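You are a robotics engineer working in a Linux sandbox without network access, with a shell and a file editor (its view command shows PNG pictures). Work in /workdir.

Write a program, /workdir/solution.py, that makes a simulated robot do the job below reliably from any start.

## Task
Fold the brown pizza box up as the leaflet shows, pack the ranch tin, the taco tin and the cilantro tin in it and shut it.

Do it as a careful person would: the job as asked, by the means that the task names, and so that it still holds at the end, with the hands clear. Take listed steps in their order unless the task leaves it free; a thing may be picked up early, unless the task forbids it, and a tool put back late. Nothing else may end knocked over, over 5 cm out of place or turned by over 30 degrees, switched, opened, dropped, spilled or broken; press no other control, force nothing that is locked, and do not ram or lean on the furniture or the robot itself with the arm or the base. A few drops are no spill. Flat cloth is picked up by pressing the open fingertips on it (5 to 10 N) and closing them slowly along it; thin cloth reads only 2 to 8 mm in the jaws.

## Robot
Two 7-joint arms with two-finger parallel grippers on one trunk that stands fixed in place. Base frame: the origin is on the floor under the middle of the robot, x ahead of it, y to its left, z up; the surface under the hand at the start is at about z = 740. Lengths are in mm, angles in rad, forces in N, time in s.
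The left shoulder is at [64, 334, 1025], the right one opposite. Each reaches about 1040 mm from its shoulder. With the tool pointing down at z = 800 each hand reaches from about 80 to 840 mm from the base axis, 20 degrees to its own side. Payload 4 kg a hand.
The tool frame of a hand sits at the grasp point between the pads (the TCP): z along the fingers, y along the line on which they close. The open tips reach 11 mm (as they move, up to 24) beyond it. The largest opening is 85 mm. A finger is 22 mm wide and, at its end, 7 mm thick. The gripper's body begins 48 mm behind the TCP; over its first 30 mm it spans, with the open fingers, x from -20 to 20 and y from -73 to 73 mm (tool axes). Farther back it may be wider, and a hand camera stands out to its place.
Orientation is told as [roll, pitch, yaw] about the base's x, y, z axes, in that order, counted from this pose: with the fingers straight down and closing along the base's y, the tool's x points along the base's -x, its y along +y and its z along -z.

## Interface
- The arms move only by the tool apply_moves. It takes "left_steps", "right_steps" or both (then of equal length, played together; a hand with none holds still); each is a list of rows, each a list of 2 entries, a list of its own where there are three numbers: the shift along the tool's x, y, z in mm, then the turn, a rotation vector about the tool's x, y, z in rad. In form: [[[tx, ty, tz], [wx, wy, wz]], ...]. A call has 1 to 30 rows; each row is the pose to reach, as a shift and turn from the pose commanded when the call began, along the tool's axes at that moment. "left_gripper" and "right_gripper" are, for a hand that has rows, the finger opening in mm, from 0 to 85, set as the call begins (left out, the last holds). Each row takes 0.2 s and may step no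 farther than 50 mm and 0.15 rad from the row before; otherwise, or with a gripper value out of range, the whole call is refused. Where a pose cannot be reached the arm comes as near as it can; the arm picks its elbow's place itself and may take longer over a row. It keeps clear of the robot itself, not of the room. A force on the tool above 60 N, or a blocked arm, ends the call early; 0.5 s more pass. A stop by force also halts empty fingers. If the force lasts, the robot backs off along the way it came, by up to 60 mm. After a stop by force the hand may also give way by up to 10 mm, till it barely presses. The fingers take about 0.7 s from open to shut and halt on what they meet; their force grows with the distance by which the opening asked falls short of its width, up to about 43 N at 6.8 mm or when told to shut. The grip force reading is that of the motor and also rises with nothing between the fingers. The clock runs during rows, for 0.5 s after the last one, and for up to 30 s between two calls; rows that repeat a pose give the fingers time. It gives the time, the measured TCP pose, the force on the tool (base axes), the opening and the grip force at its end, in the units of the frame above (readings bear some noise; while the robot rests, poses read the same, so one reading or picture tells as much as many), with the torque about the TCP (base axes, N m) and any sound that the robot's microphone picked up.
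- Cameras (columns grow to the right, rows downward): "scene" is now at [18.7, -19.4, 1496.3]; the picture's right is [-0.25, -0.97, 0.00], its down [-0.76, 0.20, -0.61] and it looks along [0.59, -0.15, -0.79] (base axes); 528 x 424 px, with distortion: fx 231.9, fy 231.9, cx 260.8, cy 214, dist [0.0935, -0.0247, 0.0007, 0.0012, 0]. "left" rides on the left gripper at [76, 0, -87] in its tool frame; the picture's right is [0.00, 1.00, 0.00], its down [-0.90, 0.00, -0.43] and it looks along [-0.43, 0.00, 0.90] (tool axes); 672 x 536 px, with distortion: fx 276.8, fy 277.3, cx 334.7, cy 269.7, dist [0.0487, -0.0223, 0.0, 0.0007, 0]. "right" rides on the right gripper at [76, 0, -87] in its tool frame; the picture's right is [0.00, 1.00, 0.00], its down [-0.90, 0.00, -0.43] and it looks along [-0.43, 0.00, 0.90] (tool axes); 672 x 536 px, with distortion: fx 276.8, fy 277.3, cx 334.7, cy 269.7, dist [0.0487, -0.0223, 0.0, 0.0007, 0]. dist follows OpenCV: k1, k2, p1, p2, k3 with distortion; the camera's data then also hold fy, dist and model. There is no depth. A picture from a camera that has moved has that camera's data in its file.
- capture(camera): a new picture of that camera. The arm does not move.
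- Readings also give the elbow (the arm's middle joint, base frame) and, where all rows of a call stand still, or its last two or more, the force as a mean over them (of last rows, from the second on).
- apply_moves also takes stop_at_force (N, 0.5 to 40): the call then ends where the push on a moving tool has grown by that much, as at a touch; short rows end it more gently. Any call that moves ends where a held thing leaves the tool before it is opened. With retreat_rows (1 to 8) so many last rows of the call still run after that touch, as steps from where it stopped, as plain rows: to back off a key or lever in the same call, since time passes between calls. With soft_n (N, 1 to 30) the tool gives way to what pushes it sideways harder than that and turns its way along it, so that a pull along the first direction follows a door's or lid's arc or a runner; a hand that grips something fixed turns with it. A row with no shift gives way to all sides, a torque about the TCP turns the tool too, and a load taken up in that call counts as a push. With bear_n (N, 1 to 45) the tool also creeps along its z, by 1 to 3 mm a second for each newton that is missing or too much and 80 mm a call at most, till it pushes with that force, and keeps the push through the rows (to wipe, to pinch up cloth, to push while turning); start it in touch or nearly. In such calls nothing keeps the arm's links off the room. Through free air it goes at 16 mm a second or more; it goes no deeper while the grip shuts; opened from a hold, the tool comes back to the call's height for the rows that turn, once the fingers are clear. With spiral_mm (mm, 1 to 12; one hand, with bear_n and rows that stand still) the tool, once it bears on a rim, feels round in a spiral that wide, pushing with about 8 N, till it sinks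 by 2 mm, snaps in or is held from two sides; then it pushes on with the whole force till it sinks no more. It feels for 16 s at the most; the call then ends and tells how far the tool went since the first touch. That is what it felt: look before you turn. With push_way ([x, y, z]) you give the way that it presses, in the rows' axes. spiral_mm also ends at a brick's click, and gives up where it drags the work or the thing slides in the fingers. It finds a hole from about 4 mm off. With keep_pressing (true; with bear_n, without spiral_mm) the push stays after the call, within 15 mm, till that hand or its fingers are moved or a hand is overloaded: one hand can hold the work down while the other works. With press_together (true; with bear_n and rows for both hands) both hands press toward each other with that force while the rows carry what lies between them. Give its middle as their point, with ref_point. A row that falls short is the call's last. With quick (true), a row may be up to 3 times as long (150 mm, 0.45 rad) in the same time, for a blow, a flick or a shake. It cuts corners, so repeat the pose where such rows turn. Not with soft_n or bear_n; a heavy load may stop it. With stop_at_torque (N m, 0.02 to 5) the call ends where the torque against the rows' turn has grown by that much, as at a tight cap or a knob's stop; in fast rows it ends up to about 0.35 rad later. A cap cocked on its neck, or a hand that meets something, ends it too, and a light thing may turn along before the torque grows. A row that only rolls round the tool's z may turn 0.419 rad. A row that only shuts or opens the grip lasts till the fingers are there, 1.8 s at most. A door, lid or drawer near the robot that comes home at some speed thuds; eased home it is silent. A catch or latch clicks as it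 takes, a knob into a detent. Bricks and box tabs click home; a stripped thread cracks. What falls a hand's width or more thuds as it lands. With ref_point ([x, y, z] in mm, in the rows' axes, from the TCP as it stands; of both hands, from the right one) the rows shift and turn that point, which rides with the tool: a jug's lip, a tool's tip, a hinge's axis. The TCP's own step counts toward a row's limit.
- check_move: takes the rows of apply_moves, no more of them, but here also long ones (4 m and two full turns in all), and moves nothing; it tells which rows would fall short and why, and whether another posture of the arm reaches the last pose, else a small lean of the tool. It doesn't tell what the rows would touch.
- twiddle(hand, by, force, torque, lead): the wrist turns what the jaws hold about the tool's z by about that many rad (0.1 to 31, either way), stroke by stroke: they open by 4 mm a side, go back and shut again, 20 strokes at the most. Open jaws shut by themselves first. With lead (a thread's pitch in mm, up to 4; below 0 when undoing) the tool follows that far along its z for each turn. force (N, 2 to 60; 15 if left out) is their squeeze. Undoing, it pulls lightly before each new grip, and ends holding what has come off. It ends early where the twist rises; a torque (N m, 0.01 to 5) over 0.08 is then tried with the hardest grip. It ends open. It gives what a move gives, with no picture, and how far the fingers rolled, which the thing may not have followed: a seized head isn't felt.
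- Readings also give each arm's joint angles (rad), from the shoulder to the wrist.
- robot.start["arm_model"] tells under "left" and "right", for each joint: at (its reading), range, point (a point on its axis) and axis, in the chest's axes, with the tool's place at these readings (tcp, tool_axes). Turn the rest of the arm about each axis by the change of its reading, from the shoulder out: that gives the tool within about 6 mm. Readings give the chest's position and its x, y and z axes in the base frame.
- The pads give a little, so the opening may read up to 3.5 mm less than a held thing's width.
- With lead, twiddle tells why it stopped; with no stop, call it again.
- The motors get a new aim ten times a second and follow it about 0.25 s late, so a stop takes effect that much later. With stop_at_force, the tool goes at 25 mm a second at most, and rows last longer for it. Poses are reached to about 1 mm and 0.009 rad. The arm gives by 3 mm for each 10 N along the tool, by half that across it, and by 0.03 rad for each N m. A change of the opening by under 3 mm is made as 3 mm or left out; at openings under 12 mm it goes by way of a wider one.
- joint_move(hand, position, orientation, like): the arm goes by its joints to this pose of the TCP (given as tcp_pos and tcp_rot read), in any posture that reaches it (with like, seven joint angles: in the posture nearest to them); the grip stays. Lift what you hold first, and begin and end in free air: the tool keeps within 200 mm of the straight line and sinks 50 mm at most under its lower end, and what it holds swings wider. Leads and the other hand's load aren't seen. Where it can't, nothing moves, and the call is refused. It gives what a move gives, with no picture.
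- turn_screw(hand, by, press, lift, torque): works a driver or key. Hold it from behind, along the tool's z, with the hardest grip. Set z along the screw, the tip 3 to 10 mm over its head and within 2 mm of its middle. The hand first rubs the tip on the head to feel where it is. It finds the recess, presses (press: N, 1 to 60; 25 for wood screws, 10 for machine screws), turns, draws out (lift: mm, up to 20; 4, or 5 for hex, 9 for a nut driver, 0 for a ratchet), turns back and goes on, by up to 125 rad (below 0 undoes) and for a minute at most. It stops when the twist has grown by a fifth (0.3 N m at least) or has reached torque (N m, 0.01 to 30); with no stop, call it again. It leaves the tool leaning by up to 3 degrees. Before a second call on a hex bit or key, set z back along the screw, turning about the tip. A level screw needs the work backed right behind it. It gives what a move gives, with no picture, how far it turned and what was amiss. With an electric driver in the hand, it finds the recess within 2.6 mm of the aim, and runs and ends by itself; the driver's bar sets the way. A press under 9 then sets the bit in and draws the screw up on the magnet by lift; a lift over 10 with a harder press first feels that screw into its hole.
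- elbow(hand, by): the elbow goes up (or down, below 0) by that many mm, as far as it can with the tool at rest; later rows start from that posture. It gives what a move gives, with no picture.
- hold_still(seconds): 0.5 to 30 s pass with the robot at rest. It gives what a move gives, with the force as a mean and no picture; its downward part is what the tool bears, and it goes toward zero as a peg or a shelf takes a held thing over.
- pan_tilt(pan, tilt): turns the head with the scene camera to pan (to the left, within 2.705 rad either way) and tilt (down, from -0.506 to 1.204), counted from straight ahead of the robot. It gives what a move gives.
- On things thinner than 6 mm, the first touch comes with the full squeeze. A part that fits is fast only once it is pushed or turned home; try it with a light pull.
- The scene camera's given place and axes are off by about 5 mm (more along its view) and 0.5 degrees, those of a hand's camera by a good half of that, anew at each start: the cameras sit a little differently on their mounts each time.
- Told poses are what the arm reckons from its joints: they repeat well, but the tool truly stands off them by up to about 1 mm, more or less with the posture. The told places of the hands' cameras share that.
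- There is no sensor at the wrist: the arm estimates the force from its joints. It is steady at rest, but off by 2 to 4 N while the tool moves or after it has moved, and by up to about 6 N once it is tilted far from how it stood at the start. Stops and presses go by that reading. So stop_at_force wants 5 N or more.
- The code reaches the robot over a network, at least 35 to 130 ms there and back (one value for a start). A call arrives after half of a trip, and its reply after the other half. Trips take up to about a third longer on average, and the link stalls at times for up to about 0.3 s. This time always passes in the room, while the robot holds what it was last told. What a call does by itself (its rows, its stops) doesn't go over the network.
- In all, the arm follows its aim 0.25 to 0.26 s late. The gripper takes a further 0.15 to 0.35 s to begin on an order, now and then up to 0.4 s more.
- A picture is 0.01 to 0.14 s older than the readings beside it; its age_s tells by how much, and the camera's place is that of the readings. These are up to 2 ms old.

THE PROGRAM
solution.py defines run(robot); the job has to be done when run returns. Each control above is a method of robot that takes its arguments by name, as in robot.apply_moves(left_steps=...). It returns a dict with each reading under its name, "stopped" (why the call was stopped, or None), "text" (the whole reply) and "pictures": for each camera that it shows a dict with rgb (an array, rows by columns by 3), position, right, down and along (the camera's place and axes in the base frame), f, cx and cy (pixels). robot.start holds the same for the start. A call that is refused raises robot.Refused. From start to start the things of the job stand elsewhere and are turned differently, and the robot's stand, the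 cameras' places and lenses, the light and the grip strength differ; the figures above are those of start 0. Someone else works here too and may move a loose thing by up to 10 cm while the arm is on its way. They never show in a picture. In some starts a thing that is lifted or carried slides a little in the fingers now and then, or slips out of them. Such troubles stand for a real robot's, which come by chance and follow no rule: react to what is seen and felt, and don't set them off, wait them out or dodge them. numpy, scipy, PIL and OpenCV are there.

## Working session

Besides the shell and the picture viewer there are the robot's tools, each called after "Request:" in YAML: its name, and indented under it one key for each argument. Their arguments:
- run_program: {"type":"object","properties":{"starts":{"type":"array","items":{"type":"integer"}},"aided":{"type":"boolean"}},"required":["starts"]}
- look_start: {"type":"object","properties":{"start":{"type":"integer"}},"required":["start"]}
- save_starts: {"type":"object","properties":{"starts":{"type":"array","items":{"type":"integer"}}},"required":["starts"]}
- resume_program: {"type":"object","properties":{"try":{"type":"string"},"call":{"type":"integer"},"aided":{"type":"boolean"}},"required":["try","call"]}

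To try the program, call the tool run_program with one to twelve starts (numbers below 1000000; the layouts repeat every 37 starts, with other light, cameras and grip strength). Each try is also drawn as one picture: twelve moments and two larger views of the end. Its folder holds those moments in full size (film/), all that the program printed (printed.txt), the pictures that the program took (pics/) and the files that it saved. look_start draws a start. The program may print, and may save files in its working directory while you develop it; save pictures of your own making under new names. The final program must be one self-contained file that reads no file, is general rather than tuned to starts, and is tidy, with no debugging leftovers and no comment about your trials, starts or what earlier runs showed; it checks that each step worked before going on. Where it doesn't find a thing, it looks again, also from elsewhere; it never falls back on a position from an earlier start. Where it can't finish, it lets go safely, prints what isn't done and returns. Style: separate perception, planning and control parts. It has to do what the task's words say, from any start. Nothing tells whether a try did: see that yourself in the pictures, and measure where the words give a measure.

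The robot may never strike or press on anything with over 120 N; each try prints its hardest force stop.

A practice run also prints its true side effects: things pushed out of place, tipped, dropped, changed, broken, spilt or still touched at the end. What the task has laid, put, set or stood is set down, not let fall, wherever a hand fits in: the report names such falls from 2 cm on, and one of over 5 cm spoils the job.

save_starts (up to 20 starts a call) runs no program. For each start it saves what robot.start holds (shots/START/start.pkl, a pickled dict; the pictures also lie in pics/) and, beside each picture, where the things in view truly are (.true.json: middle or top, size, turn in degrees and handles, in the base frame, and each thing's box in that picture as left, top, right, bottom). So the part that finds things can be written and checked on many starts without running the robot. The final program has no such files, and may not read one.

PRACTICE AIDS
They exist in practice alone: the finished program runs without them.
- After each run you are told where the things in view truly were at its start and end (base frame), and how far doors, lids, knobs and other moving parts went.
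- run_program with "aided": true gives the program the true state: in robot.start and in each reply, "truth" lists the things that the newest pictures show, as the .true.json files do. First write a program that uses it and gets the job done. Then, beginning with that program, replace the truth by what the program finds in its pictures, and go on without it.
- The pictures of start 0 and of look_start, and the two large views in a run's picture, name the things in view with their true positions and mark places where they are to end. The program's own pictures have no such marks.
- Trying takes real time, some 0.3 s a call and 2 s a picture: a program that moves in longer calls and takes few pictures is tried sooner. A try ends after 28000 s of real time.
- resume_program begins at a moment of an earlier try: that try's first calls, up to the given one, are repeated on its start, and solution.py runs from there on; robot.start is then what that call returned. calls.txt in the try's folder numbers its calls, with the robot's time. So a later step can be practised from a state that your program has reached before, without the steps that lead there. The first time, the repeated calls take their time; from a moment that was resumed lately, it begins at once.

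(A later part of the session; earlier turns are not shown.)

```bash
cd /workdir && cat src/32_folds.py src/34_table.py src/40_planning.py
```

```text
FLUTE_PITCH = 7.6


def flute_contrast(picture, frame, angles, name):
    """How strongly the flutes show along a panel's long cut edge, were it where these angles put it."""
    R, t = panel_placements(angles)[name]
    corners = np.array([(x, y, CARD / 2) for x, y in PANELS[name].outline])
    a, b = corners[np.abs(corners[:, 0]) == np.abs(corners[:, 0]).max()]
    along = np.arange(1, np.linalg.norm(b - a) - 1, FLUTE_PITCH / 8)
    bright = picture.sample(frame.world((a + unit(b - a) * along[:, None]) @ R.T + t)[None])[0, :, BRIGHT]
    window = np.convolve(np.ones(8), np.ones(24)) / 96
    return np.median(np.abs(np.convolve(bright * np.exp(2j * np.pi * along / FLUTE_PITCH), window, "valid")))


def measure_by_flutes(picture, frame, angles, name):
    """The angle of a side, an ear or a wing; 0 if its cut edge shows at none."""
    candidates = np.arange(-60 if name.endswith(" ear") else 10, 126, 1.0)
    contrast = [flute_contrast(picture, frame, {**angles, name: angle}, name) for angle in candidates]
    contrast = gaussian_filter1d(contrast, 0.7)
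    return float(candidates[contrast.argmax()]) if contrast.max() > max(0.04, 4 * np.median(contrast)) else 0.0


def measure_by_outline(picture, frame, angles, name, candidates):
    """The angle at which the free edges beyond a fold show; 0 unless clearly better than lying flat."""
    def strength(angle):
        marks = Marks({**angles, name: angle}, lambda panel: hangs_from(panel, name), hinges=False)
        match = Match(picture, marks, frame, reach=4)
        return match.strength(slack=2.5)[0].sum() / max(match.seen.sum(), 8)

    best = max(candidates, key=strength)
    return float(best) if strength(best) > max(strength(0), strength(4)) + 0.25 else 0.0


def measure_fold(picture, frame, angles, name):
    if name == "flap":
        return measure_by_outline(picture, frame, angles, name, range(40, 81, 2))
    if name == "back wall":
        return measure_by_outline(picture, frame, angles, name, range(20, 56))
    return measure_by_flutes(picture, frame, angles, name)


def find_table_edge(pictures, blank):
    """The x of the table's front edge, or None: a long step in colour that two views agree on."""
    xs, ys = np.arange(blank.x - 420, blank.x - 50, 2.0), np.arange(blank.y - 350, blank.y + 420, 4.0)
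    x, y = np.meshgrid(xs, ys, indexing="ij")
    on = blank.local(np.dstack([x, y, 0 * x]))
    bare = (np.abs(on[..., 0]) > 150) | (on[..., 1] < -205) | (on[..., 1] > 350)
    votes = []
    for picture in pictures:
        layers = picture.layers.copy()
        layers[..., CLEAR] = 1
        top = cv2.blur(picture.top_view(xs, ys, 0, layers), (5, 3))
        beyond, before = np.roll(top, -3, 0), np.roll(top, 3, 0)
        usable = bare & (np.minimum(beyond, before)[..., CLEAR] > 0.99) & (beyond[..., TINT] > 0.3)
        usable[:4] = usable[-4:] = False
        change = beyond - before
        step = np.minimum(np.hypot(change[..., BRIGHT], 2 * change[..., TINT]) / 0.3, 1)
        votes.append((step * usable).sum(1) / np.maximum(usable.sum(1), 40))
    agreed = np.sort(votes, 0)[-2]
    if agreed.max() < 0.55:
        return None
    return xs[agreed > 0.9 * agreed.max()].max() - 4


def find_clear_depth(pictures, blank):
    """The x up to which the table behind the blank is seen to be bare."""
    xs, ys = np.arange(blank.x + 100, blank.x + 330, 4.0), np.arange(-130, 260, 5.0)
    bare = np.any([picture.top_view(xs, ys, 0)[..., CLEAR] > 0.9 for picture in pictures], 0)
    return xs[np.argmin(np.r_[bare[:-1].mean(1) > 0.85, False])]


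# How pure a tin's colour is, from log red, green and blue: near 1 on the tin, 0 on all else.
TIN_COLOURS = {
    "ranch": lambda r, g, b: np.minimum((b - r) / 0.8, (b - g) / 0.25),
    "taco": lambda r, g, b: np.minimum((r - g - 0.22) / 0.7, (r - b) / 0.9),
    "cilantro": lambda r, g, b: np.minimum((g - r) / 0.5, (g - b) / 0.45),
}
Tin = namedtuple("Tin", "foot likeness")


def centroid(polygon):
    moments = cv2.moments(polygon)
    return vec(moments["m10"], moments["m01"]) / max(moments["m00"], 1e-9)


def tin_outline(picture, foot):
    """The outline in the picture of a tin that stands on this point."""
    around = np.linspace(0, 2 * np.pi, 36, endpoint=False)
    ring = foot + TIN_RADIUS * np.c_[np.cos(around), np.sin(around), 0 * around]
    return cv2.convexHull(np.stack(picture.project(np.vstack([ring, ring + TIN_HEIGHT * UP])), -1))


def find_tin(picture, name, height=BOARD_HEIGHT):
    """The tin of this name, taken to stand at this height above the table, or None."""
    smooth = cv2.GaussianBlur(picture.colour, (0, 0), 1)
    purity = TIN_COLOURS[name](*np.moveaxis(smooth, -1, 0)) * (smooth.max(2) > 3.2)
    tins = []
    for level in (0.5, 0.35, 0.2):
        patch = cv2.morphologyEx((purity > level).astype(np.uint8), cv2.MORPH_OPEN, np.ones((3, 3)))
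        patch = cv2.morphologyEx(patch, cv2.MORPH_CLOSE, np.ones((7, 7)))
        for contour in cv2.findContours(patch, cv2.RETR_EXTERNAL, cv2.CHAIN_APPROX_SIMPLE)[0]:
            x, y, width, rows = cv2.boundingRect(contour)
            if cv2.contourArea(contour) > 60 and purity[y:y + rows, x:x + width].max() > 0.5:
                tins.append(tin_under(picture, cv2.convexHull(contour).astype(np.float32), height))
    return max((tin for tin in tins if tin and tin.likeness > 0.3), key=lambda tin: tin.likeness, default=None)


def tin_under(picture, patch, height):
    """The tin that would show where this patch does, and how well their outlines agree."""
    place, axes = picture.camera()
    middle = centroid(patch)
    ray = np.r_[(middle - (picture.data["cx"], picture.data["cy"])) / picture.data["f"], 1] @ axes
    if unit(ray)[2] > -0.3:
        return None
    foot = place + ray * (TABLE_Z + height + TIN_HEIGHT / 2 - place[2]) / ray[2] - TIN_HEIGHT / 2 * UP
    for _ in range(3):
        shown = [centroid(tin_outline(picture, foot + d)) for d in (0 * EX, EX, EY)]
        slopes = np.c_[shown[1] - shown[0], shown[2] - shown[0]]
        foot[:2] += np.linalg.lstsq(slopes, middle - shown[0], rcond=None)[0]
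    outline = tin_outline(picture, foot)
    common = cv2.intersectConvexConvex(outline, patch)[0]
    return Tin(foot, common / (cv2.contourArea(outline) + cv2.contourArea(patch) - common))


def stands_on_board(picture, foot):
    """Whether the ground about a tin is the grey board rather than wood or card."""
    around = np.linspace(0, 2 * np.pi, 48, endpoint=False)
    ring = picture.sample((foot + 42 * np.c_[np.cos(around), np.sin(around), 0 * around])[None])[0]
    lit = ring[ring[:, BRIGHT] > 3.9]
    return len(lit) == 0 or np.mean(lit[:, TINT] < GREY_TINT) > 0.5


def find_standing_tin(picture, name):
    """The tin of this name, on the board or off it, or None."""
    tin = find_tin(picture, name)
    return tin if tin is None or stands_on_board(picture, tin.foot) else find_tin(picture, name, CARD / 2)


def lid_is_down(picture, frame, angles):
    """A lid that is down hides the tins, and lies too low to hide the sides' edges."""
    tins = [find_tin(picture, name, CARD) for name in TIN_COLOURS]
    return (sum(tin.likeness > 0.6 for tin in tins if tin) < 2
            and all(80 < measure_fold(picture, frame, angles, name) < 100 for name in pair("side")))


# ======================================================================================
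# Planning
#
# A path is a list of ways. A way tells, in some frame, where the fingertips are to be, the
# tool's axes, and the force that the work puts on them there, which the arm must allow for.
# The point meant lies "corner" mm along the tool's x from the middle of the fingertips.
# ======================================================================================

Way = namedtuple("Way", "tip R force corner gap", defaults=((0, 0, 0), 0.0, 0.0))

HALF_WIDTH, HALF_THICKNESS = 11.0, 5.0
# Each hand leans away from the other, with its camera on the outer side.
LEANING = {"left": tool_axes(270, -15), "right": tool_axes(90, 15)}
TIN_PLACES = [(-44, -18), (0, 34), (44, -18)]
TIN_WIDTH = 2 * TIN_RADIUS
TIN_OPENING, TIN_GRIP, TIN_RELEASE = 68, 44, 61


def tip_reach(gap):
    """How far beyond the TCP the fingertips stand at this opening."""
    return np.sqrt(57.5 ** 2 - (gap / 2 - 5.6) ** 2) - 33.1


def leaning(hand, x, y, z, force=(0, 0, 0)):
    return Way((x, y, z), LEANING[hand], force, HALF_WIDTH)


def plan_work_frames(blank, edge, clear_to, tins):
    """Where to fold the tray and where to fold the lid.

    The arms work best about 500 mm from the robot, but the bottom must stay on the table, the far
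    side must keep off what stands behind the blank, and the front wall off the board.
    """
    nearest = (blank.x - 130 if edge is None else edge) + 80
    x = min(max(500, nearest), max(blank.x - 20, clear_to - 180))
    y = max(-30, max((foot[1] + 315 for foot in tins), default=blank.y + 30))
    return Frame(x, y, 0), Frame(x, max(-75, y - 100), 0)


def plan_drag(blank, goal):
    """The frames for the fingertips to follow, and where the blank should end: it lags behind them."""
    apart = blank.apart(goal)
    stroke = apart + min(0.5 * apart + 10, 40)
    return (blank.path_to(blank.toward(goal, stroke / apart), 25),
            blank.toward(goal, (0.66 * stroke - 8) / apart))


class Crease(namedtuple("Crease", "hinge inward length R half corner rise radius pushes")):
    """A panel that lies flat, with the way the closed fingers stand at its free edge.

    They push on that edge and go up by "rise" on an arc, so that friction takes it along;
    the panel then stays up far enough for them to get under it and sweep it over.
    """

    def way(self, tip, force=(0, 0, 0)):
        return Way(tip, self.R, force, self.corner)

    def edge(self, outside=0.0, height=0.0):
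        return self.hinge - self.inward * (self.length + self.half + outside) + height * UP

    def moved(self, shift):
        return self._replace(hinge=self.hinge + shift)

    def approach(self):
        return [self.way(self.edge(7, 75)), self.way(self.edge(7, 15)), self.way(self.edge(7, 3)),
                self.way(self.edge(7), 3 * UP), self.way(self.edge(1), 3 * UP - 2 * self.inward),
                self.way(self.edge(), 3 * UP - 6 * self.inward)]

    def arc(self, height):
        return height * UP + self.inward * (self.radius - np.sqrt(self.radius ** 2 - max(0, height - 3) ** 2))

    def let_go(self):
        return [self.way(self.edge(10, 0.6 * self.rise)), self.way(self.edge(11, 10))]

    def sweep(self, angle, push):
        """The fingers behind the panel at this angle, pushing it on."""
        sin, cos = np.sin(angle * DEG), np.cos(angle * DEG)
        along, normal = UP * sin - self.inward * cos, self.inward * sin + UP * cos
        on_hinge = self.hinge + (UP - normal) * CARD / 2 - self.inward * self.half
        if angle > 90:
            return self.way(on_hinge + along * (self.length - np.interp(angle, [90, 135, 175], [14, 11, 8])),
                            -push * normal)
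        tip = on_hinge + along * self.length - 14 * UP
        tip[2] = max(tip[2], CARD / 2)
        return self.way(tip, -push * (self.inward * (1 + cos) + 0.3 * cos * UP))

    def sweep_over(self, end):
        angles = [a for a in (23, 29, 36, 44, 53, 64, 77, 90, 102, 114, 126, 138, 150, 162) if a < end - 4]
        entry = [self.sweep(14, -2), self.sweep(16, 0), self.sweep(17, 2.5), self.sweep(18, 5)]
        return entry + [self.sweep(a, 5) for a in angles + [end]]

    def sweep_back(self, end):
        ways = [self.sweep(a, 0) for a in (155, 135, 115, 98, 80, 64) if a < end - 5]
        return ways + [self.way(ways[-1].tip + 65 * UP)]

    def angle_at(self, tip):
        """The panel's angle, from where the fingers stand on it past the upright."""
        return 177.5 - np.arctan2(tip[2] - CARD / 2, (tip - self.hinge) @ self.inward + self.half) / DEG


def side_crease(sx):
    return Crease(vec(sx * SIDE_X, -20, 0), -sx * EX, SIDE_LENGTH, LEANING["right"],
                  HALF_THICKNESS, HALF_WIDTH, 31, SIDE_LENGTH, (17, 19.5, 22))


def wing_crease(sx):
    return Crease(vec(sx * LID_X, 240, 0), -sx * EX, WING_LENGTH, LEANING["left"],
                  HALF_THICKNESS, HALF_WIDTH, 26, WING_LENGTH, (16, 18.5, 21))


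FRONT_CREASE = Crease(vec(0, -WALL_Y, 0), EY, FRONT_LENGTH, tool_axes(90, 2),
                      HALF_WIDTH, 0, 47, 66, (13,))
FLAP_CREASE = Crease(vec(0, FLAP_Y, 0), -EY, FLAP_LENGTH, tool_axes(270, 2),
                     HALF_WIDTH, 0, 26, FLAP_LENGTH, (16, 18.5, 21))


def ear_paths(hand, sx, sy):
    """Round an ear from the outside until it lies along its side, and the way back."""
    def path(*points):
        return [Way((sx * x, sy * y, z), LEANING[hand]) for x, y, z in points]

    out = 122 if sy < 0 else 117
    there = path((145, 92, 85), (145, 92, 22), (135, 108, 22), (118, out, 22), (95, out, 22), (70, 108, 22),
                 (57, 86, 22), (60, 62, 22), (72, 48, 22), *[(80, 45, 22)] * 10)
    back = path((70, 50, 22), (58, 66, 22), (56, 88, 22), (62, 108, 22), (66, 118, 22), (66, 118, 85))
    return there, back


def straighten_path(sx):
    """Push a side upright from the outside."""
    return [leaning("right", sx * x, -30, z) for x, z in
            ((135, 95), (135, 32), (110, 32), (97, 32), (97, 32), (115, 32), (125, 40), (125, 95))]


def front_sweep_path():
    """Raise the front wall with the fingers' flat side, which grips the edge and then gets deep behind it."""
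    def way(tip, lean):
        return Way(tip, tool_axes(90, lean), corner=-HALF_WIDTH)

    def at_edge(angle, lean, under, push):
        edge = vec(0, -137, 2) + turn(EX, -angle) @ vec(0, -54, 0)
        return way(edge + turn(EX, lean) @ vec(0, push, -under), lean)

    def on_arc(angle, lean, radius=64):
        return way(vec(0, -WALL_Y, CARD / 2) + turn(EX, -angle) @ vec(0, -radius, 0), lean)

    entry = ((8, 3, 7, -8), (8, 3, 7, 0), (10, 4, 7, 2), (15, 9, 7, 3), (22, 17, 8, 3), (32, 23, 12, 3),
             (42, 25, 18, 2), (53, 25, 25, 1), (64, 25, 31, -1))
    over = ((27, 25), (37, 25), (48, 22), (60, 18), (72, 14), (84, 10), (94, 5), *[(99, 0)] * 4)
    return ([at_edge(*step) for step in entry] + [on_arc(*step) for step in over]
            + [on_arc(angle, 0, 70) for angle in (88, 70, 52)] + [way((0, -165, 66), 0)])


def astride_front(inner_y, z, gap, force=(0, 0, 0), lean=0.0):
    """The open fingers at the front wall, told by the one that is, or will be, inside the box."""
    R = tool_axes(180, lean)
    return Way(vec(0, inner_y, z) - turn(EX, lean) @ EY * gap / 2, R, force, 0, gap)


def roll_stages(half_rolled):
    """Openings and paths that roll the inner wall over the ears and down into the tray.

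    One finger rolls it while the other backs the front wall. The tool leans while it presses down,
    because an open finger curls up under a push along its length.
    """
    if half_rolled:
        onto = [(85, (-70, 160, 35), (-70, 74, 35), (-55, 75, 35), (-40, 82, 35), (-28, 90, 35), (-18, 93, 35)),
                (50, *[(-47, 73, 35)] * 4)]
    else:
        onto = [(50, (-165, 66, 8), (-145, 68, 10), (-128, 76, 14), (-110, 84, 20), (-92, 87, 26), (-75, 85, 30),
                 (-59, 78, 30))]
    down = [(50, (-48, 68, 28), (-42, 57, 23), (-41, 47, 17), (-42, 38, 12)),
            (42, (-45, 33, 8), (-47, 29, 5), (-48, 27, 3), (-48, 27, 3)),
            (34, *[(-56, 20, 0)] * 4),
            (27, *[(-62, z, 0) for z in (14, 8, 5, 5)])]
    return [(gap, [astride_front(y, z, gap, lean=lean) for y, z, lean in steps]) for gap, *steps in onto + down]


def on_rim(lean, press=20.0, height=0.0):
    """The right fingertips on the top of the front wall, and a little over its inner edge."""
    return Way((0, RIM_Y - 0.8, RIM_Z + height), tool_axes(90, lean), (0, -min(5, press / 4), press))


def pinching_front(tilt=0.0, press=0.0):
    """The right fingers shut on the front wall, with the box tipped up on its front edge."""
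    way, pivot, R = astride_front(-78.2, 9, 10, (0, 0, press)), vec(0, -WALL_Y - CARD / 2, 0), turn(EX, tilt)
    return way._replace(tip=pivot + R @ (way.tip - pivot), R=R @ way.R)


def lid_plane(angle, slack):
    """The lid's hinge, length axis and inner normal when it has swung up by this angle in all."""
    wall = min(angle - min(angle, slack), 90)
    hinge = vec(0, WALL_Y, CARD / 2) + turn(EX, wall) @ EY * WALL_HEIGHT
    return hinge, turn(EX, angle) @ EY, turn(EX, angle) @ UP


def under_lid(angle, length, push=2.0):
    """The left fingers behind a lid of this length, lifting it: first by its edge, then by its face.

    They slide up along the edge as they go, which spares the lid's own crease.
    """
    R = tool_axes(270, -30)
    hinge, along, normal = lid_plane(angle, min(18, angle / 2))
    down, face = R[:, 2], -R[:, 0]
    if normal @ down >= 0:
        on_face = hinge + (length - np.interp(angle, [60, 90], [25, 38])) * along
        return Way(on_face - normal * (CARD / 2 - push) - HALF_WIDTH * face, R)
    edge = hinge + length * along - normal * CARD / 2
    under = min(np.interp(angle, [18, 55], [50, 25]), (edge[2] - HALF_WIDTH * face[2] - 8) / -down[2])
    return Way(edge - face * (HALF_WIDTH - push) + down * under, R)


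def behind_lid(height):
    """The left fingers clear of the lid's end, and upright enough to spare what stands beside the table."""
    return Way((0, FLAP_Y + FLAP_LENGTH + 22, height), tool_axes(270, -5))


def over_lid(y):
    return Way((0, y, 215), tool_axes(270, -5))


def lay_back_path():
    """Down with the raised lid onto the table."""
    R, hinge = tool_axes(270, -5), vec(0, WALL_Y, CARD)
    arc = [Way(hinge + turn(EX, angle) @ EY * 195, R, corner=HALF_WIDTH) for angle in (56, 46, 36, 26, 17, 9, 3)]
    return arc + [Way(hinge + 195 * EY, R, 5 * UP, HALF_WIDTH)]


def on_lid(angle, push=2.0):
    """The left fingertips on the middle of the lid's outside, shutting it."""
    R = tool_axes(270, -30)
    hinge, along, normal = lid_plane(angle, 10)
    face = -R[:, 0]
    tip = hinge + 85 * along - normal * (CARD / 2 - push) - HALF_WIDTH * face
    if angle > 150:
        tip -= normal * 2 * HALF_WIDTH * abs(normal @ face)
    return Way(tip, R)


def tin_tool(heading, tilt):
    """A tool that points along this heading and down, with the line of the fingers level."""
    return turn(UP, heading) @ turn(EY, -tilt) @ POINTING_DOWN


def about_tin(foot, R, tilt):
    """The fingers about a tin that they grip at this tilt, their lower corner just off its base."""
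    height = 2.5 + HALF_WIDTH * np.sin(tilt * DEG)
    beyond = (TIN_HEIGHT / 2 - height) / np.cos(tilt * DEG)
    return Way(foot + TIN_HEIGHT / 2 * UP + beyond * R[:, 2], R, gap=TIN_WIDTH)


def holding_tin(tilt, x, y, height):
    """A tin that was gripped at this tilt, held with the tool more upright, to stay clear of the rim."""
    lean = max(min(tilt, 15), tilt - 12)
    return about_tin(vec(x, y, height + TIN_RADIUS * np.sin((tilt - lean) * DEG)), tin_tool(0, lean), tilt)


def plan_tin_lift(foot, box):
    """How high a tin is to be lifted from here: over the other tins, and over the rim if that is near."""
    near_box = np.abs(box.local(TABLE.world(foot))[:2]).max() < 150
    return RIM_Z + 15 - foot[2] if near_box else TIN_HEIGHT + 12


def hand_blocks(gap):
    """Blocks that enclose a hand, by their lower and upper corners in tool axes from the fingertips."""
    blocks = ((-11, 11, gap / 2 + 7, 0, 20), (-12, 12, gap / 2 + 16, 20, 45), (-20, 20, 73, 45, 100),
              (-48, 48, 48, 100, 335), (20, 100, 35, 80, 125))
    return (np.array([(x, -y, -back) for x, _, y, _, back in blocks]),
            np.array([(x, y, -front) for _, x, y, front, _ in blocks]))


def crowding(way, obstacles, margin=5.0):
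    """How far the worst of these points reaches into the room that the hand needs."""
    lower, upper = hand_blocks(TIN_OPENING)
    points = ((obstacles - way.tip) @ way.R)[:, None]
    return max(0.0, margin + np.minimum(points - lower, upper - points).min(2).max())


def tin_obstacles(foot, others, wall_y, box):
    """Points on the other tins, on the tray's rim, and on the wall that may stand beyond the tins."""
    around, along = np.linspace(0, 2 * np.pi, 24), np.linspace(-1, 1, 25)
    ring = np.c_[TIN_RADIUS * np.cos(around), TIN_RADIUS * np.sin(around), np.full(24, TIN_HEIGHT)]
    rim = [(x, y, RIM_Z) for t in along for side in (1, -1) for x, y in ((side * 90, t * 85), (t * 90, side * 79))]
    wall = [(foot[0] + 200 * t, wall_y, z) for t in along for z in range(20, 340, 20)]
    return np.vstack([*[other + ring for other in others], TABLE.local(box.world(rim)), wall])


def plan_tin_grip(foot, obstacles, shoulder):
    """The heading and tilt to take a tin with: within reach, clear of all else, and leaning off the wall."""
    def cost(grip):
        way = about_tin(foot, tin_tool(*grip), grip[1])
        reach = np.linalg.norm(TABLE.world(way.tip) + 60 * UP - 335 * way.R[:, 2] - shoulder)
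        return grip[1] + abs(grip[0] + 60) / 10 + 2 * max(0, reach - 700) + 4 * crowding(way, obstacles)

    return min(((heading, tilt) for heading in range(-150, 21, 10) for tilt in range(10, 39, 4)), key=cost)


def lies_packed(place):
    """Whether a tin at this place of the box frame leaves room for the wings, the flap and the back wall."""
    return abs(place[0]) < 53 and -40 < place[1] < 47


def plan_tin_place(wanted, taken):
    """The place nearest to the wanted one that leaves room for the fingers beside the tins that are in."""
    def cost(place):
        near = [max(0, 2 * TIN_RADIUS + 12 - np.hypot(place[0] - x, max(0, abs(place[1] - y) - 6))) for x, y in taken]
        return np.hypot(*(place - vec(*wanted))) + 20 * sum(near)

    return min((vec(x, y) for x in range(-44, 45, 4) for y in range(-22, 39, 4)), key=cost)
```

```bash
cd /workdir && cat src/50_control.py; cat dev/tail.py
```

```text
# ======================================================================================
# Control
# ======================================================================================

JOINT_STIFFNESS = 1e3 * vec(880, 500, 750, 1500, 290, 290, 290)
WRIST_BACK = 310.0
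SPIN_FROM = {"left": -35.0, "right": 30.0}
MOST_ROWS, ROW_TURN = 30, 0.12


class Chain:
    """An arm's kinematics."""

    def __init__(self, start, hand):
        model = start["arm_model"][hand]
        chest, axes = np.array(start["chest position"]), np.array(start["chest axes"])
        self.at, self.axes = np.array(model["at"]), unit(np.array(model["axis"]) @ axes)
        self.points, self.tcp = chest + np.array(model["point"]) @ axes, chest + np.array(model["tcp"]) @ axes
        self.R = Rotation.from_matrix((np.array(model["tool_axes"]) @ axes).T).as_matrix()
        self.shoulder = self.points[1]

    def forward(self, q):
        """The tool's pose, and its Jacobian as shifts and turns for each joint."""
        R, t, points, axes = np.eye(3), np.zeros(3), [], []
        turns = Rotation.from_rotvec(self.axes * (q - self.at)[:, None]).as_matrix()
        for axis, point, joint in zip(self.axes, self.points, turns):
            points.append(R @ point + t)
            axes.append(R @ axis)
            R, t = R @ joint, t + R @ (point - joint @ point)
        tcp = R @ self.tcp + t
        return Pose(tcp, R @ self.R), np.cross(axes, tcp - np.array(points)).T, np.array(axes).T

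    def posture(self, pose, swivel=0.0):
        """Joint angles for a pose, with the elbow up and swivelled to the left by so many rad."""
        q, free = vec(0.4, 0.7, swivel, 1.3, 0, 1.1, 0), [0, 1, 3, 4, 5, 6]
        now, _, turns = self.forward(q)
        q[6] = Rotation.from_matrix(pose.R @ now.R.T).as_rotvec() @ turns[:, 6]
        for _ in range(40):
            now, shifts, turns = self.forward(q)
            error = np.r_[(pose.p - now.p) / 300, Rotation.from_matrix(pose.R @ now.R.T).as_rotvec()]
            if np.linalg.norm(error) < 1e-3:
                break
            J = np.vstack([shifts / 300, turns])[:, free]
            step = J.T @ np.linalg.solve(J @ J.T + 1e-3 * np.eye(6), error)
            q[free] += step * min(1, 0.4 / np.abs(step).max())
        q[6] = (q[6] + np.pi) % (2 * np.pi) - np.pi
        return q

    def compliance(self, pose):
        """The matrix that takes a force on the tool to how far it gives."""
        shifts = self.forward(self.posture(pose))[1]
        return shifts / JOINT_STIFFNESS @ shifts.T


class Rig:
    """The robot, with its latest readings."""

    def __init__(self, robot):
        self.robot, self.reading, self.clicks = robot, robot.start, 0
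        self.left, self.right = self.arms = Arm(self, "left"), Arm(self, "right")

    def call(self, control, **arguments):
        try:
            reply = getattr(self.robot, control)(**arguments)
        except self.robot.Refused as refusal:
            raise Trouble(f"{control} was refused ({refusal})")
        if control != "capture":
            self.reading = reply
            self.clicks += sum(line.count("click") for line in reply["text"].splitlines() if "heard" in line)
        return reply

    def wait(self, seconds):
        self.call("hold_still", seconds=seconds)

    def play(self, paths, grips=None, may_stop=False, **options):
        """Take the arms through lists of poses together; tell whether they got to the end."""
        while any(paths.values()):
            count = max(map(len, paths.values()))
            paths = {arm: poses + poses[-1:] * (count - len(poses)) for arm, poses in paths.items()}
            count = min(count, MOST_ROWS)
            arguments = {f"{arm.name}_gripper": gap for arm, gap in (grips or {}).items() if gap is not None}
            arguments.update({f"{arm.name}_steps": arm.rows(poses[:count]) for arm, poses in paths.items()})
            stopped, grips = self.call("apply_moves", **arguments, **options)["stopped"], None
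            if not stopped:
                for arm, poses in paths.items():
                    arm.aim, paths[arm] = poses[count - 1], poses[count:]
                continue
            row = re.search(r"row (\d+)", stopped)
            done = int(row[1]) - 1 if row else count - 1
            paths = {arm: paths[arm][done:] if arm in paths else [arm.aim] for arm in self.arms}
            for arm in self.arms:
                arm.aim = arm.unloaded()
            if may_stop:
                return False
            # Card that snaps away between the fingers counts as a lost load; that does no harm.
            if "left the tool" not in stopped:
                raise Trouble(f"the arm was stopped ({stopped})")
            paths = {arm: arm.through(poses, 30) for arm, poses in paths.items()}
        return True


class Arm:
    """One arm. Its aim and opening are what was last commanded; rows are counted from the aim."""

    def __init__(self, rig, name):
        self.rig, self.name = rig, name
        self.chain = Chain(rig.reading, name)
        self.aim, self.opening = self.pose, self.gap
        self.mount, self.cast = np.zeros(6), None

    def read(self, what):
        return np.array(self.rig.reading[f"{self.name}_{what}"], float)

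    @property
    def pose(self):
        return Pose(self.read("tcp_pos"), Rotation.from_euler("xyz", self.read("tcp_rot")).as_matrix() @ POINTING_DOWN)

    @property
    def gap(self):
        return float(self.read("finger_gap"))

    def force(self, frame):
        return self.read("ft_force") @ frame.R

    def tip(self, frame, corner=0.0):
        p, R = self.pose
        return frame.local(p + R @ vec(corner, 0, tip_reach(self.gap)))

    def unloaded(self):
        """Where the tool would stand without the force that is on it."""
        pose = self.pose
        return Pose(pose.p - self.chain.compliance(pose) @ self.read("ft_force"), pose.R)

    def look(self):
        return Picture(self.rig.call("capture", camera=self.name)["pictures"][self.name], self.mount, self.cast)

    def pose_for(self, frame, way):
        R = frame.R @ way.R
        pose = Pose(frame.world(way.tip) - R @ vec(way.corner, 0, tip_reach(way.gap)), R)
        if np.any(way.force):
            pose = Pose(pose.p - self.chain.compliance(pose) @ frame.R @ way.force, R)
        return pose

    def rows(self, poses):
        p, R = self.aim
        return [[(R.T @ (pose.p - p)).tolist(), Rotation.from_matrix(R.T @ pose.R).as_rotvec().tolist()]
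                for pose in poses]

    def tilt_and_spin(self, R):
        """A tool's turn as a tilt, and a spin within the range that the wrist can roll."""
        axis = np.cross(-UP, R[:, 2])
        tilt = unit(axis) * np.arctan2(np.linalg.norm(axis), -R[2, 2])
        level = Rotation.from_rotvec(-tilt).as_matrix() @ R @ POINTING_DOWN
        lowest = SPIN_FROM[self.name]
        return np.r_[tilt, ((np.arctan2(level[1, 0], level[0, 0]) / DEG - lowest) % 360 + lowest) * DEG]

    def through(self, poses, step):
        """The poses with others put between them, so that no row is too long."""
        rows, last = [], self.aim
        for pose in poses:
            a, b = self.tilt_and_spin(last.R), self.tilt_and_spin(pose.R)
            angle = np.linalg.norm(b[:3] - a[:3]) + abs(b[3] - a[3])
            count = max(1, int(np.ceil(max(np.linalg.norm(pose.p - last.p) / step, angle / ROW_TURN) - 1e-6)))
            for share in np.arange(1, count + 1) / count:
                c = a + (b - a) * share
                rows.append(Pose(last.p + (pose.p - last.p) * share,
                                 Rotation.from_rotvec(c[:3]).as_matrix() @ tool_axes(c[3] / DEG)))
            last = pose
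        return rows

    def move(self, *poses, grip=None, step=40, **options):
        self.opening = self.opening if grip is None else grip
        return self.rig.play({self: self.through(poses, step)}, {self: grip}, **options)

    def follow(self, frame, *ways, **options):
        return self.move(*[self.pose_for(frame, way) for way in ways], **options)

    def travel(self, frame, *ways, grip=None):
        """Follow ways through free air, and keep the elbow up, away from a wall beside the table."""
        self.follow(frame, *ways, grip=grip, step=45)
        goal = self.aim
        if np.linalg.norm(self.pose.p - goal.p) > 2.5:
            self.aim = self.pose
            self.move(goal)
        if np.linalg.norm(self.pose.p - goal.p) > 12:
            self.aim = self.pose
            raise Trouble(f"the {self.name} arm fell short of its pose")
        if abs(self.elbow_offset()) > 55:
            self.rig.call("elbow", hand=self.name, by=80)

    def elbow_offset(self):
        """How far the elbow is to the left of the upright plane through the shoulder and the wrist."""
        p, R = self.pose
        leftward = unit(np.cross(UP, p - WRIST_BACK * R[:, 2] - self.chain.shoulder))
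        return (self.read("elbow") - self.chain.shoulder) @ leftward

    def swing(self, frame, way, swivel=0.0):
        """Go to a way by the joints: unlike a long spin by rows, that does not swing the elbow out."""
        pose = self.pose_for(frame, way)
        stopped = self.rig.call("joint_move", hand=self.name, position=pose.p.tolist(),
                                orientation=Rotation.from_matrix(pose.R @ POINTING_DOWN).as_euler("xyz").tolist(),
                                like=self.chain.posture(pose, swivel).tolist())["stopped"]
        self.aim = self.pose if stopped else pose
        if stopped:
            raise Trouble(f"the arm was stopped ({stopped})")

    def grip(self, gap, rows=4):
        self.move(*[self.aim] * rows, grip=gap)

    def rise(self, height):
        """Go straight up till the fingertips are this high above the table."""
        by = height - self.tip(TABLE)[2]
        if by > 0:
            self.move(Pose(self.pose.p + min(by, 10) * UP, self.aim.R), Pose(self.pose.p + by * UP, self.aim.R))

    def touch_down(self, frame, way, force=7):
        """Go slowly to a way, or till the hand or its load meets something."""
        self.follow(frame, way, step=4, stop_at_force=force, may_stop=True)
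        if np.linalg.norm(self.pose.p - self.pose_for(frame, way).p) > 2:
            self.aim = Pose(self.pose.p, self.aim.R)

    def push_along(self, frame, shifts, direction, force):
        """Shift the tool while it keeps pushing along a direction; the aim is not known afterwards."""
        to_tool = self.aim.R.T @ frame.R
        steps = [[(to_tool @ shift).tolist(), [0, 0, 0]] for shift in shifts]
        self.rig.call("apply_moves", **{f"{self.name}_steps": steps}, bear_n=force,
                      push_way=(to_tool @ direction).tolist())
        self.aim = Pose(self.unloaded().p, self.aim.R)


class Holder:
    """A hand that pins the card to the table with its closed fingertips."""

    MOST_GIVE = 31.0

    def __init__(self, arm, frame, y, press, above=75):
        self.arm, self.frame, self.spot = arm, frame, vec(0, y, CARD - 0.5)
        give = arm.chain.compliance(arm.pose_for(frame, self.way()))
        self.force = UP * min(press, self.MOST_GIVE / np.linalg.norm(give[:, 2]))
        arm.follow(frame, *[self.way(height) for height in (above, 15, 4, 0)],
                   *[self.way(0, share * self.force) for share in (0.33, 0.66, 1)], grip=0)
        if arm.force(frame)[2] < 0.4 * self.force[2] or abs(arm.tip(frame, HALF_WIDTH)[2] - CARD) > 6:
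            raise Trouble("the holding hand did not come down on the card")
        self.force[:2] = np.clip(-1.1 * arm.force(frame)[:2], -7, 7)
        self.brace((0, 0, 0))

    def way(self, height=0.0, force=(0, 0, 0)):
        return leaning(self.arm.name, *(self.spot + height * UP), force)

    def brace(self, force):
        """Lean against a push that the other hand is about to give."""
        self.arm.follow(self.frame, self.way(0, self.force + force))
        self.braced_at = self.arm.tip(self.frame)

    def drift(self):
        return (self.arm.tip(self.frame) - self.braced_at) * (1, 1, 0)

    def release(self, height=85):
        self.spot = self.spot + self.drift()
        self.arm.follow(self.frame, self.way(0, self.force / 2), self.way(), self.way(10), self.way(height))


def raise_edge(arm, frame, crease, holder):
    """Bend a flat panel up by friction on its edge; give the crease as the fingers found it."""
    for push in crease.pushes:
        found = crease.moved(holder.drift())
        arm.follow(frame, *found.approach(), grip=0)
        give = frame.R.T @ arm.chain.compliance(arm.aim) @ frame.R @ crease.inward * (push - 6)
        give -= crease.inward * (give @ crease.inward)
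        arm.push_along(frame, [give * k for k in (0.3, 0.6, 0.8, 0.9, 1, 1, 1)], crease.inward, push)
        foot = arm.tip(frame, crease.corner)
        inside = (foot - found.edge()) @ crease.inward
        height, held = 0.0, abs(inside) < 12
        for _ in range(3):
            if not held or height > crease.rise - 2.5:
                break
            heights = [h for h in (2, 4, 6, 8, *range(11, 50, 3)) if height + 1 < h < crease.rise - 1]
            arm.push_along(frame, [crease.arc(h) - crease.arc(height) for h in heights + [crease.rise] * 2],
                           crease.inward, push)
            height = arm.tip(frame, crease.corner)[2] - foot[2]
            held = -arm.force(frame) @ crease.inward > 3.5
        p, R = arm.pose.p, arm.aim.R
        if held:
            found = found.moved(crease.inward * np.clip(inside - 1, -5, 5))
            arm.move(Pose(p - frame.R @ (5 * crease.inward + 4 * UP), R),
                     *[arm.pose_for(frame, way) for way in found.let_go()], step=12)
            arm.aim = Pose(arm.pose.p, R)
            return found
        arm.move(Pose(p + 15 * UP, R), Pose(p + 45 * UP, R))
        arm.aim = Pose(arm.pose.p, R)
    arm.follow(frame, *found.approach()[:2])
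    return found




# ================= DEV TAIL =================
import sys, pickle, base64, builtins, json, traceback
np.set_printoptions(suppress=True,precision=1,linewidth=250)
_LOG=open('log.txt','w')
def print(*a,**k): builtins.print(*a,file=_LOG,flush=True)
KEYS=['left side','right side','left front ear','right front ear','left back ear','right back ear','front wall','wall top','inner wall','back wall','lid','left lid wing','right lid wing','lid flap']
SH=['Ns','Fs','Nfe','Ffe','Nbe','Fbe','fw','top','in','bw','lid','Nw','Fw','flap']
PIV={'left side':(-91.4,0),'right side':(91.4,0),'front wall':(0,-86.6),'back wall':(0,86.6)}
G={'n':0,'ang':{},'job':None,'tf':None,'T':{}}
def tru(r):
    t=r.get('truth') or []
    if isinstance(t,dict): t=t['things']
    return {x['name'].replace('brown pizza box','').strip():x for x in t}
def true_frame(t):
    if '' not in t: return None
    b=t['']; a=[(0,0)]; w=[b['centre'][:2]]
    for k,v in PIV.items():
        if k in t: a.append(v); w.append(t[k]['pivot'][:2])
    a=np.array(a,float); w=np.array(w,float); a0=a-a.mean(0); w0=w-w.mean(0)
    y=np.arctan2((a0[:,0]*w0[:,1]-a0[:,1]*w0[:,0]).sum(),(a0*w0).sum())/DEG if len(a)>3 else b['yaw']
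    o=w.mean(0)-turn(UP,y)[:2,:2]@a.mean(0)
    return Frame(o[0]+OFF[0],o[1]+OFF[1],y)
OFF=(0.5,0.5)
def fr(F): return f'({F.x:.1f},{F.y:.1f},{F.yaw:.1f})'
def dfr(F,T): return f'({F.x-T.x:.1f},{F.y-T.y:.1f},{F.yaw-T.yaw:.1f})' if T else '-'
_call=Rig.call
def call(self,control,**a):
    r=_call(self,control,**a); G['n']+=1
    f=sys._getframe(1); names=[]
    while f:
        if f.f_code.co_name not in ('play','move','follow','call','run','<module>','look2','step2'): names.append(f.f_code.co_name)
        if f.f_code.co_name=='step2': break
        f=f.f_back
    t=tru(r); G['T'].update(t); G['last']=t; tf=true_frame(t); G['tf']=tf or G['tf']; F=G['job'].frame or TABLE
    s=f"{G['n']:3d} {r.get('time_s',0):5.1f} {'<'.join(names[:2])} {'' if control=='apply_moves' else control}"
    if control!='capture':
        for arm in (self.left,self.right):
            if arm.name+'_steps' in a or a.get('hand')==arm.name or control=='hold_still':
                s+=f" {arm.name[0].upper()}{arm.tip(F)} F{arm.force(F).round(0).astype(int)} g{arm.gap:.0f}"+(f"/{arm.read('grasp_force'):.0f}N" if arm.opening==44 else '')
                if abs(arm.elbow_offset())>35 or control=='elbow': s+=f" eo{arm.elbow_offset():.0f}"
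                if arm.name=='right' and arm.read('elbow')[1]<-350: s+=f" ELB{arm.read('elbow')[1]:.0f}"
                if control!='apply_moves' and control!='hold_still': s+=f" q{arm.read('joint angles')}"
    for k,sh in zip(KEYS,SH):
        if k in t and abs(t[k]['now']-G['ang'].get(k,0))>1.4: G['ang'][k]=t[k]['now']; s+=f" {sh}={t[k]['now']:.0f}"
    for k in ('ranch tin','taco tin','cilantro tin'):
        if k in t:
            c=np.array(t[k]['centre'],float); o=G.setdefault(k,c)
            if np.abs(c-o).max()>2.5: G[k]=c; s+=f" {k[:2]}{F.local(c).round().astype(int)}"+(f"tilt{t[k]['tilt']}" if t[k]['tilt'] else '')
    if tf and (G.get('shown') is None or tf.apart(G['shown'])>3): G['shown']=tf; s+=f" box{fr(tf)}"+(f" tilt{t['']['tilt']}" if t['']['tilt'] else '')
    s+=' '+' '.join(l for l in r['text'].split('\n') if any(w in l for w in ('heard','short','reach','meet')) and 'truth' not in l and control!='elbow')[:160]
    if r.get('stopped'): s+=' STOP '+r['stopped'][:140]
    print(' '.join(s.split()).replace('[ ','['))
    return r
Rig.call=call
_fit=fit_box
def fit_box(pictures,angles,frame,wanted=lambda n:True,calibrate=False):
    f=_fit(pictures,angles,frame,wanted,calibrate)
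    print(f"    fit {fr(f.frame)} err{dfr(f.frame,G['tf'])} q{f.quality:.2f} s{f.support:.0f}"+(f" mount {f.mount[:3]} {f.mount[3:]*1000}" if calibrate else ''))
    if not calibrate:
        with open('fits.jsonl','a') as o: o.write(json.dumps(dict(n=G['n'],angles=angles,sure=[n for n in PANELS if wanted(n)],frame=[frame.x,frame.y,frame.yaw],mount=list(pictures[0].mount),cast=pictures[0].cast.tolist(),tf=G['tf'] and [G['tf'].x,G['tf'].y,G['tf'].yaw],true={k:G['T'][k]['now'] for k in KEYS if k in G['T']}))+'\n')
    return f
_mf=measure_fold
def measure_fold(picture,frame,angles,name,*a,**k):
    r=_mf(picture,frame,angles,name,*a,**k); key=name.replace('far','right').replace('near ','left ').replace('wing','lid wing').replace('flap','lid flap')
    T=G['T'].get(key,{}).get('now'); print(f"    {name}={r:.0f} true {T}"+(' MISMEASURED' if T is not None and abs(T-r)>8 else '')); return r
_ft=find_tin
def find_tin(picture,name,height=BOARD_HEIGHT):
    t=_ft(picture,name,height); T=G['T'].get(name+' tin')
    if G['n']: print(f"    tin {name} h{height}",t and f"{t.foot} like {t.likeness:.2f}",T and (T['centre'],T['tilt']))
    return t
_pw=plan_work_frames
def plan_work_frames(blank,edge,clear,tins):
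    r=_pw(blank,edge,clear,tins); print(f"    plan blank{fr(blank)} edge {edge} clear +{clear-blank.x:.0f} ->",fr(r[0]),fr(r[1])); return r
_pg=plan_tin_grip
def plan_tin_grip(foot,obs,sh):
    r=_pg(foot,obs,sh); print('    grip',r,'crowding %.1f'%crowding(about_tin(foot,tin_tool(*r),r[1]),obs)); return r
FINE=()
_play=Rig.play
def play(self,paths,grips=None,may_stop=False,**o):
    f=sys._getframe(1); names=set()
    while f: names.add(f.f_code.co_name); f=f.f_back
    if not names&set(FINE) or 'travel' in names or '__init__' in names: return _play(self,paths,grips,may_stop,**o)
    n=max(map(len,paths.values()))
    for i in range(n):
        if not _play(self,{a:p[i:i+1] for a,p in paths.items()},grips if i==0 else None,may_stop,**o): return False
    return True
Rig.play=play
_steps=Job.steps
FIRST,LAST,STATE=0,99,None
def steps(self):
    out=[]
    for i,(what,fn) in enumerate(_steps(self)):
        def step2(i=i,what=what,fn=fn):
            print(f'== {i} {what} call {G["n"]}')
            st={k:v for k,v in self.__dict__.items() if k not in ('rig','left','right')}
            enc=lambda v:('F',v.x,v.y,v.yaw) if isinstance(v,Frame) else v
            st={k:enc(v) for k,v in st.items()}; st['tins']={k:(v.foot.tolist(),v.likeness) for k,v in self.tins.items()}
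            st['arms']={a.name:(a.aim.p.tolist(),a.aim.R.tolist(),a.mount.tolist(),a.cast if a.cast is None else a.cast.tolist()) for a in (self.left,self.right)}; st['clicks']=self.rig.clicks; st['n']=G['n']; st['model']=G['model']
            json.dump(st,open(f'state_{i}_{G["n"]}.json','w'),default=lambda v:v.tolist())
            fn()
        if FIRST<=i<=LAST: out.append((what,step2))
    return out
Job.steps=steps
def run(robot):
    if STATE:
        G['model']=STATE.pop('model'); robot.start.update(G['model'])
    else: G['model']={k:robot.start[k] for k in ('arm_model','chest position','chest axes')}
    job=G['job']=Job(robot); G['T']=tru(robot.start); G['tf']=true_frame(G['T'])
    if STATE:
        for n,(p,R,m,*c) in STATE.pop('arms').items(): a=getattr(job,n); a.cast=np.array(c[0]) if c and c[0] else None; a.aim=Pose(np.array(p),np.array(R)); a.mount=np.array(m)
        job.rig.clicks=STATE.pop('clicks'); G['n']=STATE.pop('n')
        for k,v in STATE.items(): setattr(job,k,Frame(*v[1:]) if isinstance(v,list) and v and v[0]=='F' else v)
        job.first_seen={k:np.array(v) for k,v in job.first_seen.items()}
        job.tins={k:Tin(np.array(v[0]),v[1]) for k,v in job.tins.items()}
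    try: main(job)
    except Exception: print(traceback.format_exc())
    print('END',' '.join(f"{sh}={G['T'][k]['now']:.0f}" for k,sh in zip(KEYS,SH) if k in G['T']))
def main(job): job.run()
```

```bash
cd /workdir && sed -n '/== 2 /,/== 3 /p' runs/081_start51/log.txt | cut -c1-200; grep plan runs/081_start51/log.txt
```

```text
== 2 laying the blank out call 21
22 49.1 travel<lay_out L[-0.3 249.5 102.8] F[1 -1 2] g0
23 50.0 travel<lay_out R[-0.6 -101.2 102.7] F[0 0 1] g0
24 0.0 look<look capture
    fit (575.6,-39.8,-26.4) err(0.8,2.0,-0.0) q0.63 s61
25 51.9 move_both<lay_out L[-0.4 249.2 5.4] F[0 0 2] g0 R[-0.3 -100.5 7.2] F[-1 -1 4] g0
26 52.9 move_both<lay_out L[-0.7 249.2 5. ] F[0 0 11] g0 R[-0.3 -100.6 6.9] F[0 2 12] g0
27 55.5 move_both<lay_out L[-226.4 180. 2.8] F[1 1 1] g0 R[-31.1 -116.3 7. ] F[3 -2 11] g0 eo-37 box(535.8,-35.9,-17.5)
28 57.0 move_both<lay_out L[-224.3 179. 101.4] F[0 -1 0] g0 eo-41 R[-34.8 -115.5 100.3] F[-1 0 -1] g0
29 58.2 travel<lay_out L[0.9 249.8 103.1] F[0 -1 0] g0 eo-43
30 59.4 travel<lay_out R[0.4 -100.4 103.1] F[-2 1 -1] g0
31 0.0 look<look capture
    fit (515.2,-35.8,-7.1) err(-19.5,-0.6,10.3) q0.20 s18
    fit (535.1,-32.9,-17.4) err(0.4,2.2,0.0) q0.60 s58
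    fit (535.1,-32.9,-17.4) err(0.4,2.2,0.1) q0.60 s57
    fit (502.4,-133.6,-19.4) err(-32.3,-98.4,-1.9) q0.34 s26
32 61.7 travel<lay_out L[0.1 249.9 103.2] F[-1 -1 1] g0 eo-37
33 63.0 travel<lay_out R[-0.1 -100.7 102.9] F[0 0 0] g0
34 0.0 look<look capture
    fit (534.9,-32.8,-17.3) err(0.4,2.3,0.2) q0.60 s57
    fit (534.9,-32.8,-17.3) err(0.4,2.3,0.2) q0.60 s57
    fit (534.8,-32.8,-17.3) err(0.3,2.4,0.2) q0.60 s57
    fit (534.8,-32.8,-17.3) err(0.3,2.3,0.2) q0.60 s57
35 65.4 move_both<lay_out L[-0.1 249.1 5.5] F[0 -1 0] g0 eo-36 R[0.4 -100.3 7.3] F[-2 0 4] g0
36 66.4 move_both<lay_out L[-0.6 250.1 5.1] F[2 0 10] g0 R[0.5 -100.3 7.1] F[1 1 10] g0
37 68.3 move_both<lay_out L[-152.1 216.8 5.4] F[4 0 7] g0 R[-6.2 -104.3 6.9] F[-1 -1 12] g0 eo-41 box(521.2,-33.5,-11.3)
38 69.7 move_both<lay_out L[-152.4 215.7 101.8] F[-1 0 1] g0 eo-40 R[-6.4 -102.6 101.1] F[-2 0 0] g0
39 70.7 travel<lay_out L[0. 250.2 103.1] F[0 -1 1] g0 eo-42
40 71.8 travel<lay_out R[0.6 -100.9 102.8] F[-1 0 0] g0
41 0.0 look<look capture
    fit (514.2,-30.0,-7.1) err(-7.1,3.5,4.2) q0.31 s29
    fit (521.3,-31.1,-11.3) err(-0.1,2.4,0.1) q0.60 s56
    fit (521.3,-31.0,-11.2) err(-0.1,2.5,0.1) q0.60 s56
    fit (566.3,-40.6,-11.9) err(44.9,-7.1,-0.5) q0.42 s43
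42 73.8 travel<lay_out L[-0.1 249.3 102.9] F[0 1 1] g0 eo-39
43 74.8 travel<lay_out R[0.1 -100.6 102.8] F[-1 -1 0] g0
44 0.0 look<look capture
    fit (521.4,-31.0,-11.2) err(-0.0,2.5,0.1) q0.60 s55
    fit (521.4,-31.0,-11.2) err(-0.0,2.5,0.1) q0.60 s55
    fit (521.5,-31.0,-11.2) err(0.1,2.4,0.1) q0.60 s56
    fit (521.5,-31.0,-11.2) err(0.1,2.4,0.1) q0.61 s57
45 77.2 move_both<lay_out L[-0.4 250. 5.4] F[0 0 1] g0 eo-35 R[0.3 -101. 7.1] F[-1 0 4] g0
46 78.3 move_both<lay_out L[-0.4 249.9 5.1] F[1 -1 8] g0 eo-36 R[0.3 -101.1 6.8] F[-1 1 11] g0
47 79.9 move_both<lay_out L[-115. 231.9 5.5] F[3 1 5] g0 R[-3.9 -102.5 6.9] F[-1 -2 14] g0 eo-47 box(512.5,-32.3,-7.2)
48 81.4 move_both<lay_out L[-115.4 231.5 100.8] F[0 0 0] g0 eo-39 R[-2.8 -100.7 100.6] F[-1 0 0] g0
49 82.4 travel<lay_out L[-0.9 249.5 102.3] F[-2 -1 1] g0 eo-40
50 83.5 travel<lay_out R[1. -101. 102.8] F[-1 0 -1] g0
51 0.0 look<look capture
    fit (512.7,-29.1,-6.5) err(-0.1,3.3,0.4) q0.53 s49
    fit (513.2,-29.9,-7.1) err(0.3,2.6,-0.1) q0.61 s55
    fit (513.2,-29.9,-7.0) err(0.3,2.6,-0.1) q0.61 s55
    fit (559.2,-36.3,-7.9) err(46.4,-3.8,-1.0) q0.42 s44
52 85.3 travel<lay_out L[-0.2 249.5 103.3] F[-1 0 0] g0 eo-40
53 86.3 travel<lay_out R[-0.2 -100.7 102.5] F[0 -1 0] g0
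54 0.0 look<look capture
    fit (513.6,-30.0,-7.0) err(0.8,2.5,-0.1) q0.59 s55
    fit (513.6,-30.0,-7.0) err(0.8,2.5,-0.1) q0.59 s55
    fit (513.7,-30.0,-7.0) err(0.8,2.5,-0.0) q0.59 s56
    fit (513.6,-30.0,-7.0) err(0.8,2.5,-0.1) q0.59 s55
55 88.9 move_both<lay_out L[-0.5 249.9 6. ] F[0 -1 2] g0 eo-39 R[-0.1 -100.9 7.2] F[-1 -1 5] g0 eo-38
56 89.9 move_both<lay_out L[-0.7 249.7 5.1] F[1 -2 9] g0 eo-38 R[-0.1 -101. 7. ] F[0 1 12] g0 eo-39
57 91.1 move_both<lay_out L[-77.9 242.3 5.5] F[4 2 4] g0 R[-3. -102.2 6.8] F[-1 0 13] g0 eo-47 box(506.8,-32.2,-4.3)
58 93.3 move_both<lay_out L[-77.8 241. 100.3] F[0 -2 0] g0 eo-42 R[-1.7 -101.5 100.5] F[-1 0 -1] g0 eo-38
Trouble with laying the blank out: the blank does not follow the fingers.
59 94.3 rise<let_go R[-2.5 -100.6 130.1] F[0 -1 -1] g0 eo-35
60 95.4 rise<let_go L[-36.3 247.3 130.8] F[-1 -2 0] g0 eo-42
61 96.4 rise<let_go R[-2.6 -100.6 129.5] F[0 -1 0] g0
== 2 laying the blank out call 61
62 97.4 travel<lay_out L[-0.1 249.1 101.5] F[0 -1 1] g0 eo-44
63 98.6 travel<lay_out R[0.4 -102. 103.2] F[0 0 2] g0
64 0.0 look<look capture
    fit (507.1,-30.2,-4.2) err(0.4,2.1,0.2) q0.58 s53
    fit (507.0,-30.2,-4.2) err(0.2,2.0,0.2) q0.58 s52
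    fit (507.0,-30.2,-4.2) err(0.3,2.1,0.1) q0.58 s52
    fit (506.9,-30.2,-4.2) err(0.2,2.0,0.2) q0.58 s52
65 101.2 move_both<lay_out L[-0.2 248.9 5.5] F[0 -1 2] g0 eo-37 R[0.6 -102.2 7.1] F[-1 0 5] g0 eo-39
66 102.3 move_both<lay_out L[-0.4 249.1 5.3] F[2 -1 8] g0 eo-36 R[0.6 -102.1 6.9] F[-1 2 13] g0 eo-40
67 103.4 move_both<lay_out L[-49.1 247.5 5.3] F[4 -1 6] g0 R[-0.9 -102.6 6.8] F[-5 1 14] g0 eo-49 box(503.6,-32.1,-2.7)
68 104.8 move_both<lay_out L[-49.6 246.2 101.4] F[-1 1 0] g0 eo-42 R[1.6 -101.9 100.9] F[-2 0 0] g0 eo-36
69 105.7 travel<lay_out L[0.7 249.1 102.3] F[-1 -2 0] g0 eo-42
70 106.5 travel<lay_out R[0.6 -101.6 103. ] F[-1 0 -1] g0
71 0.0 look<look capture
    fit (504.1,-30.3,-2.5) err(0.4,1.9,0.1) q0.59 s54
    fit (504.0,-30.4,-2.6) err(0.3,1.8,0.1) q0.59 s53
    fit (504.1,-30.4,-2.6) err(0.4,1.8,0.1) q0.59 s54
    fit (458.7,-28.0,-2.8) err(-45.0,4.2,-0.2) q0.45 s36
== 3 folding the sides call 71
    plan blank(574.5,-39.3,-26.4) edge 408.60677714429266 clear +176 -> (500.0,-30.0,0.0) (500.0,-75.0,0.0)
```

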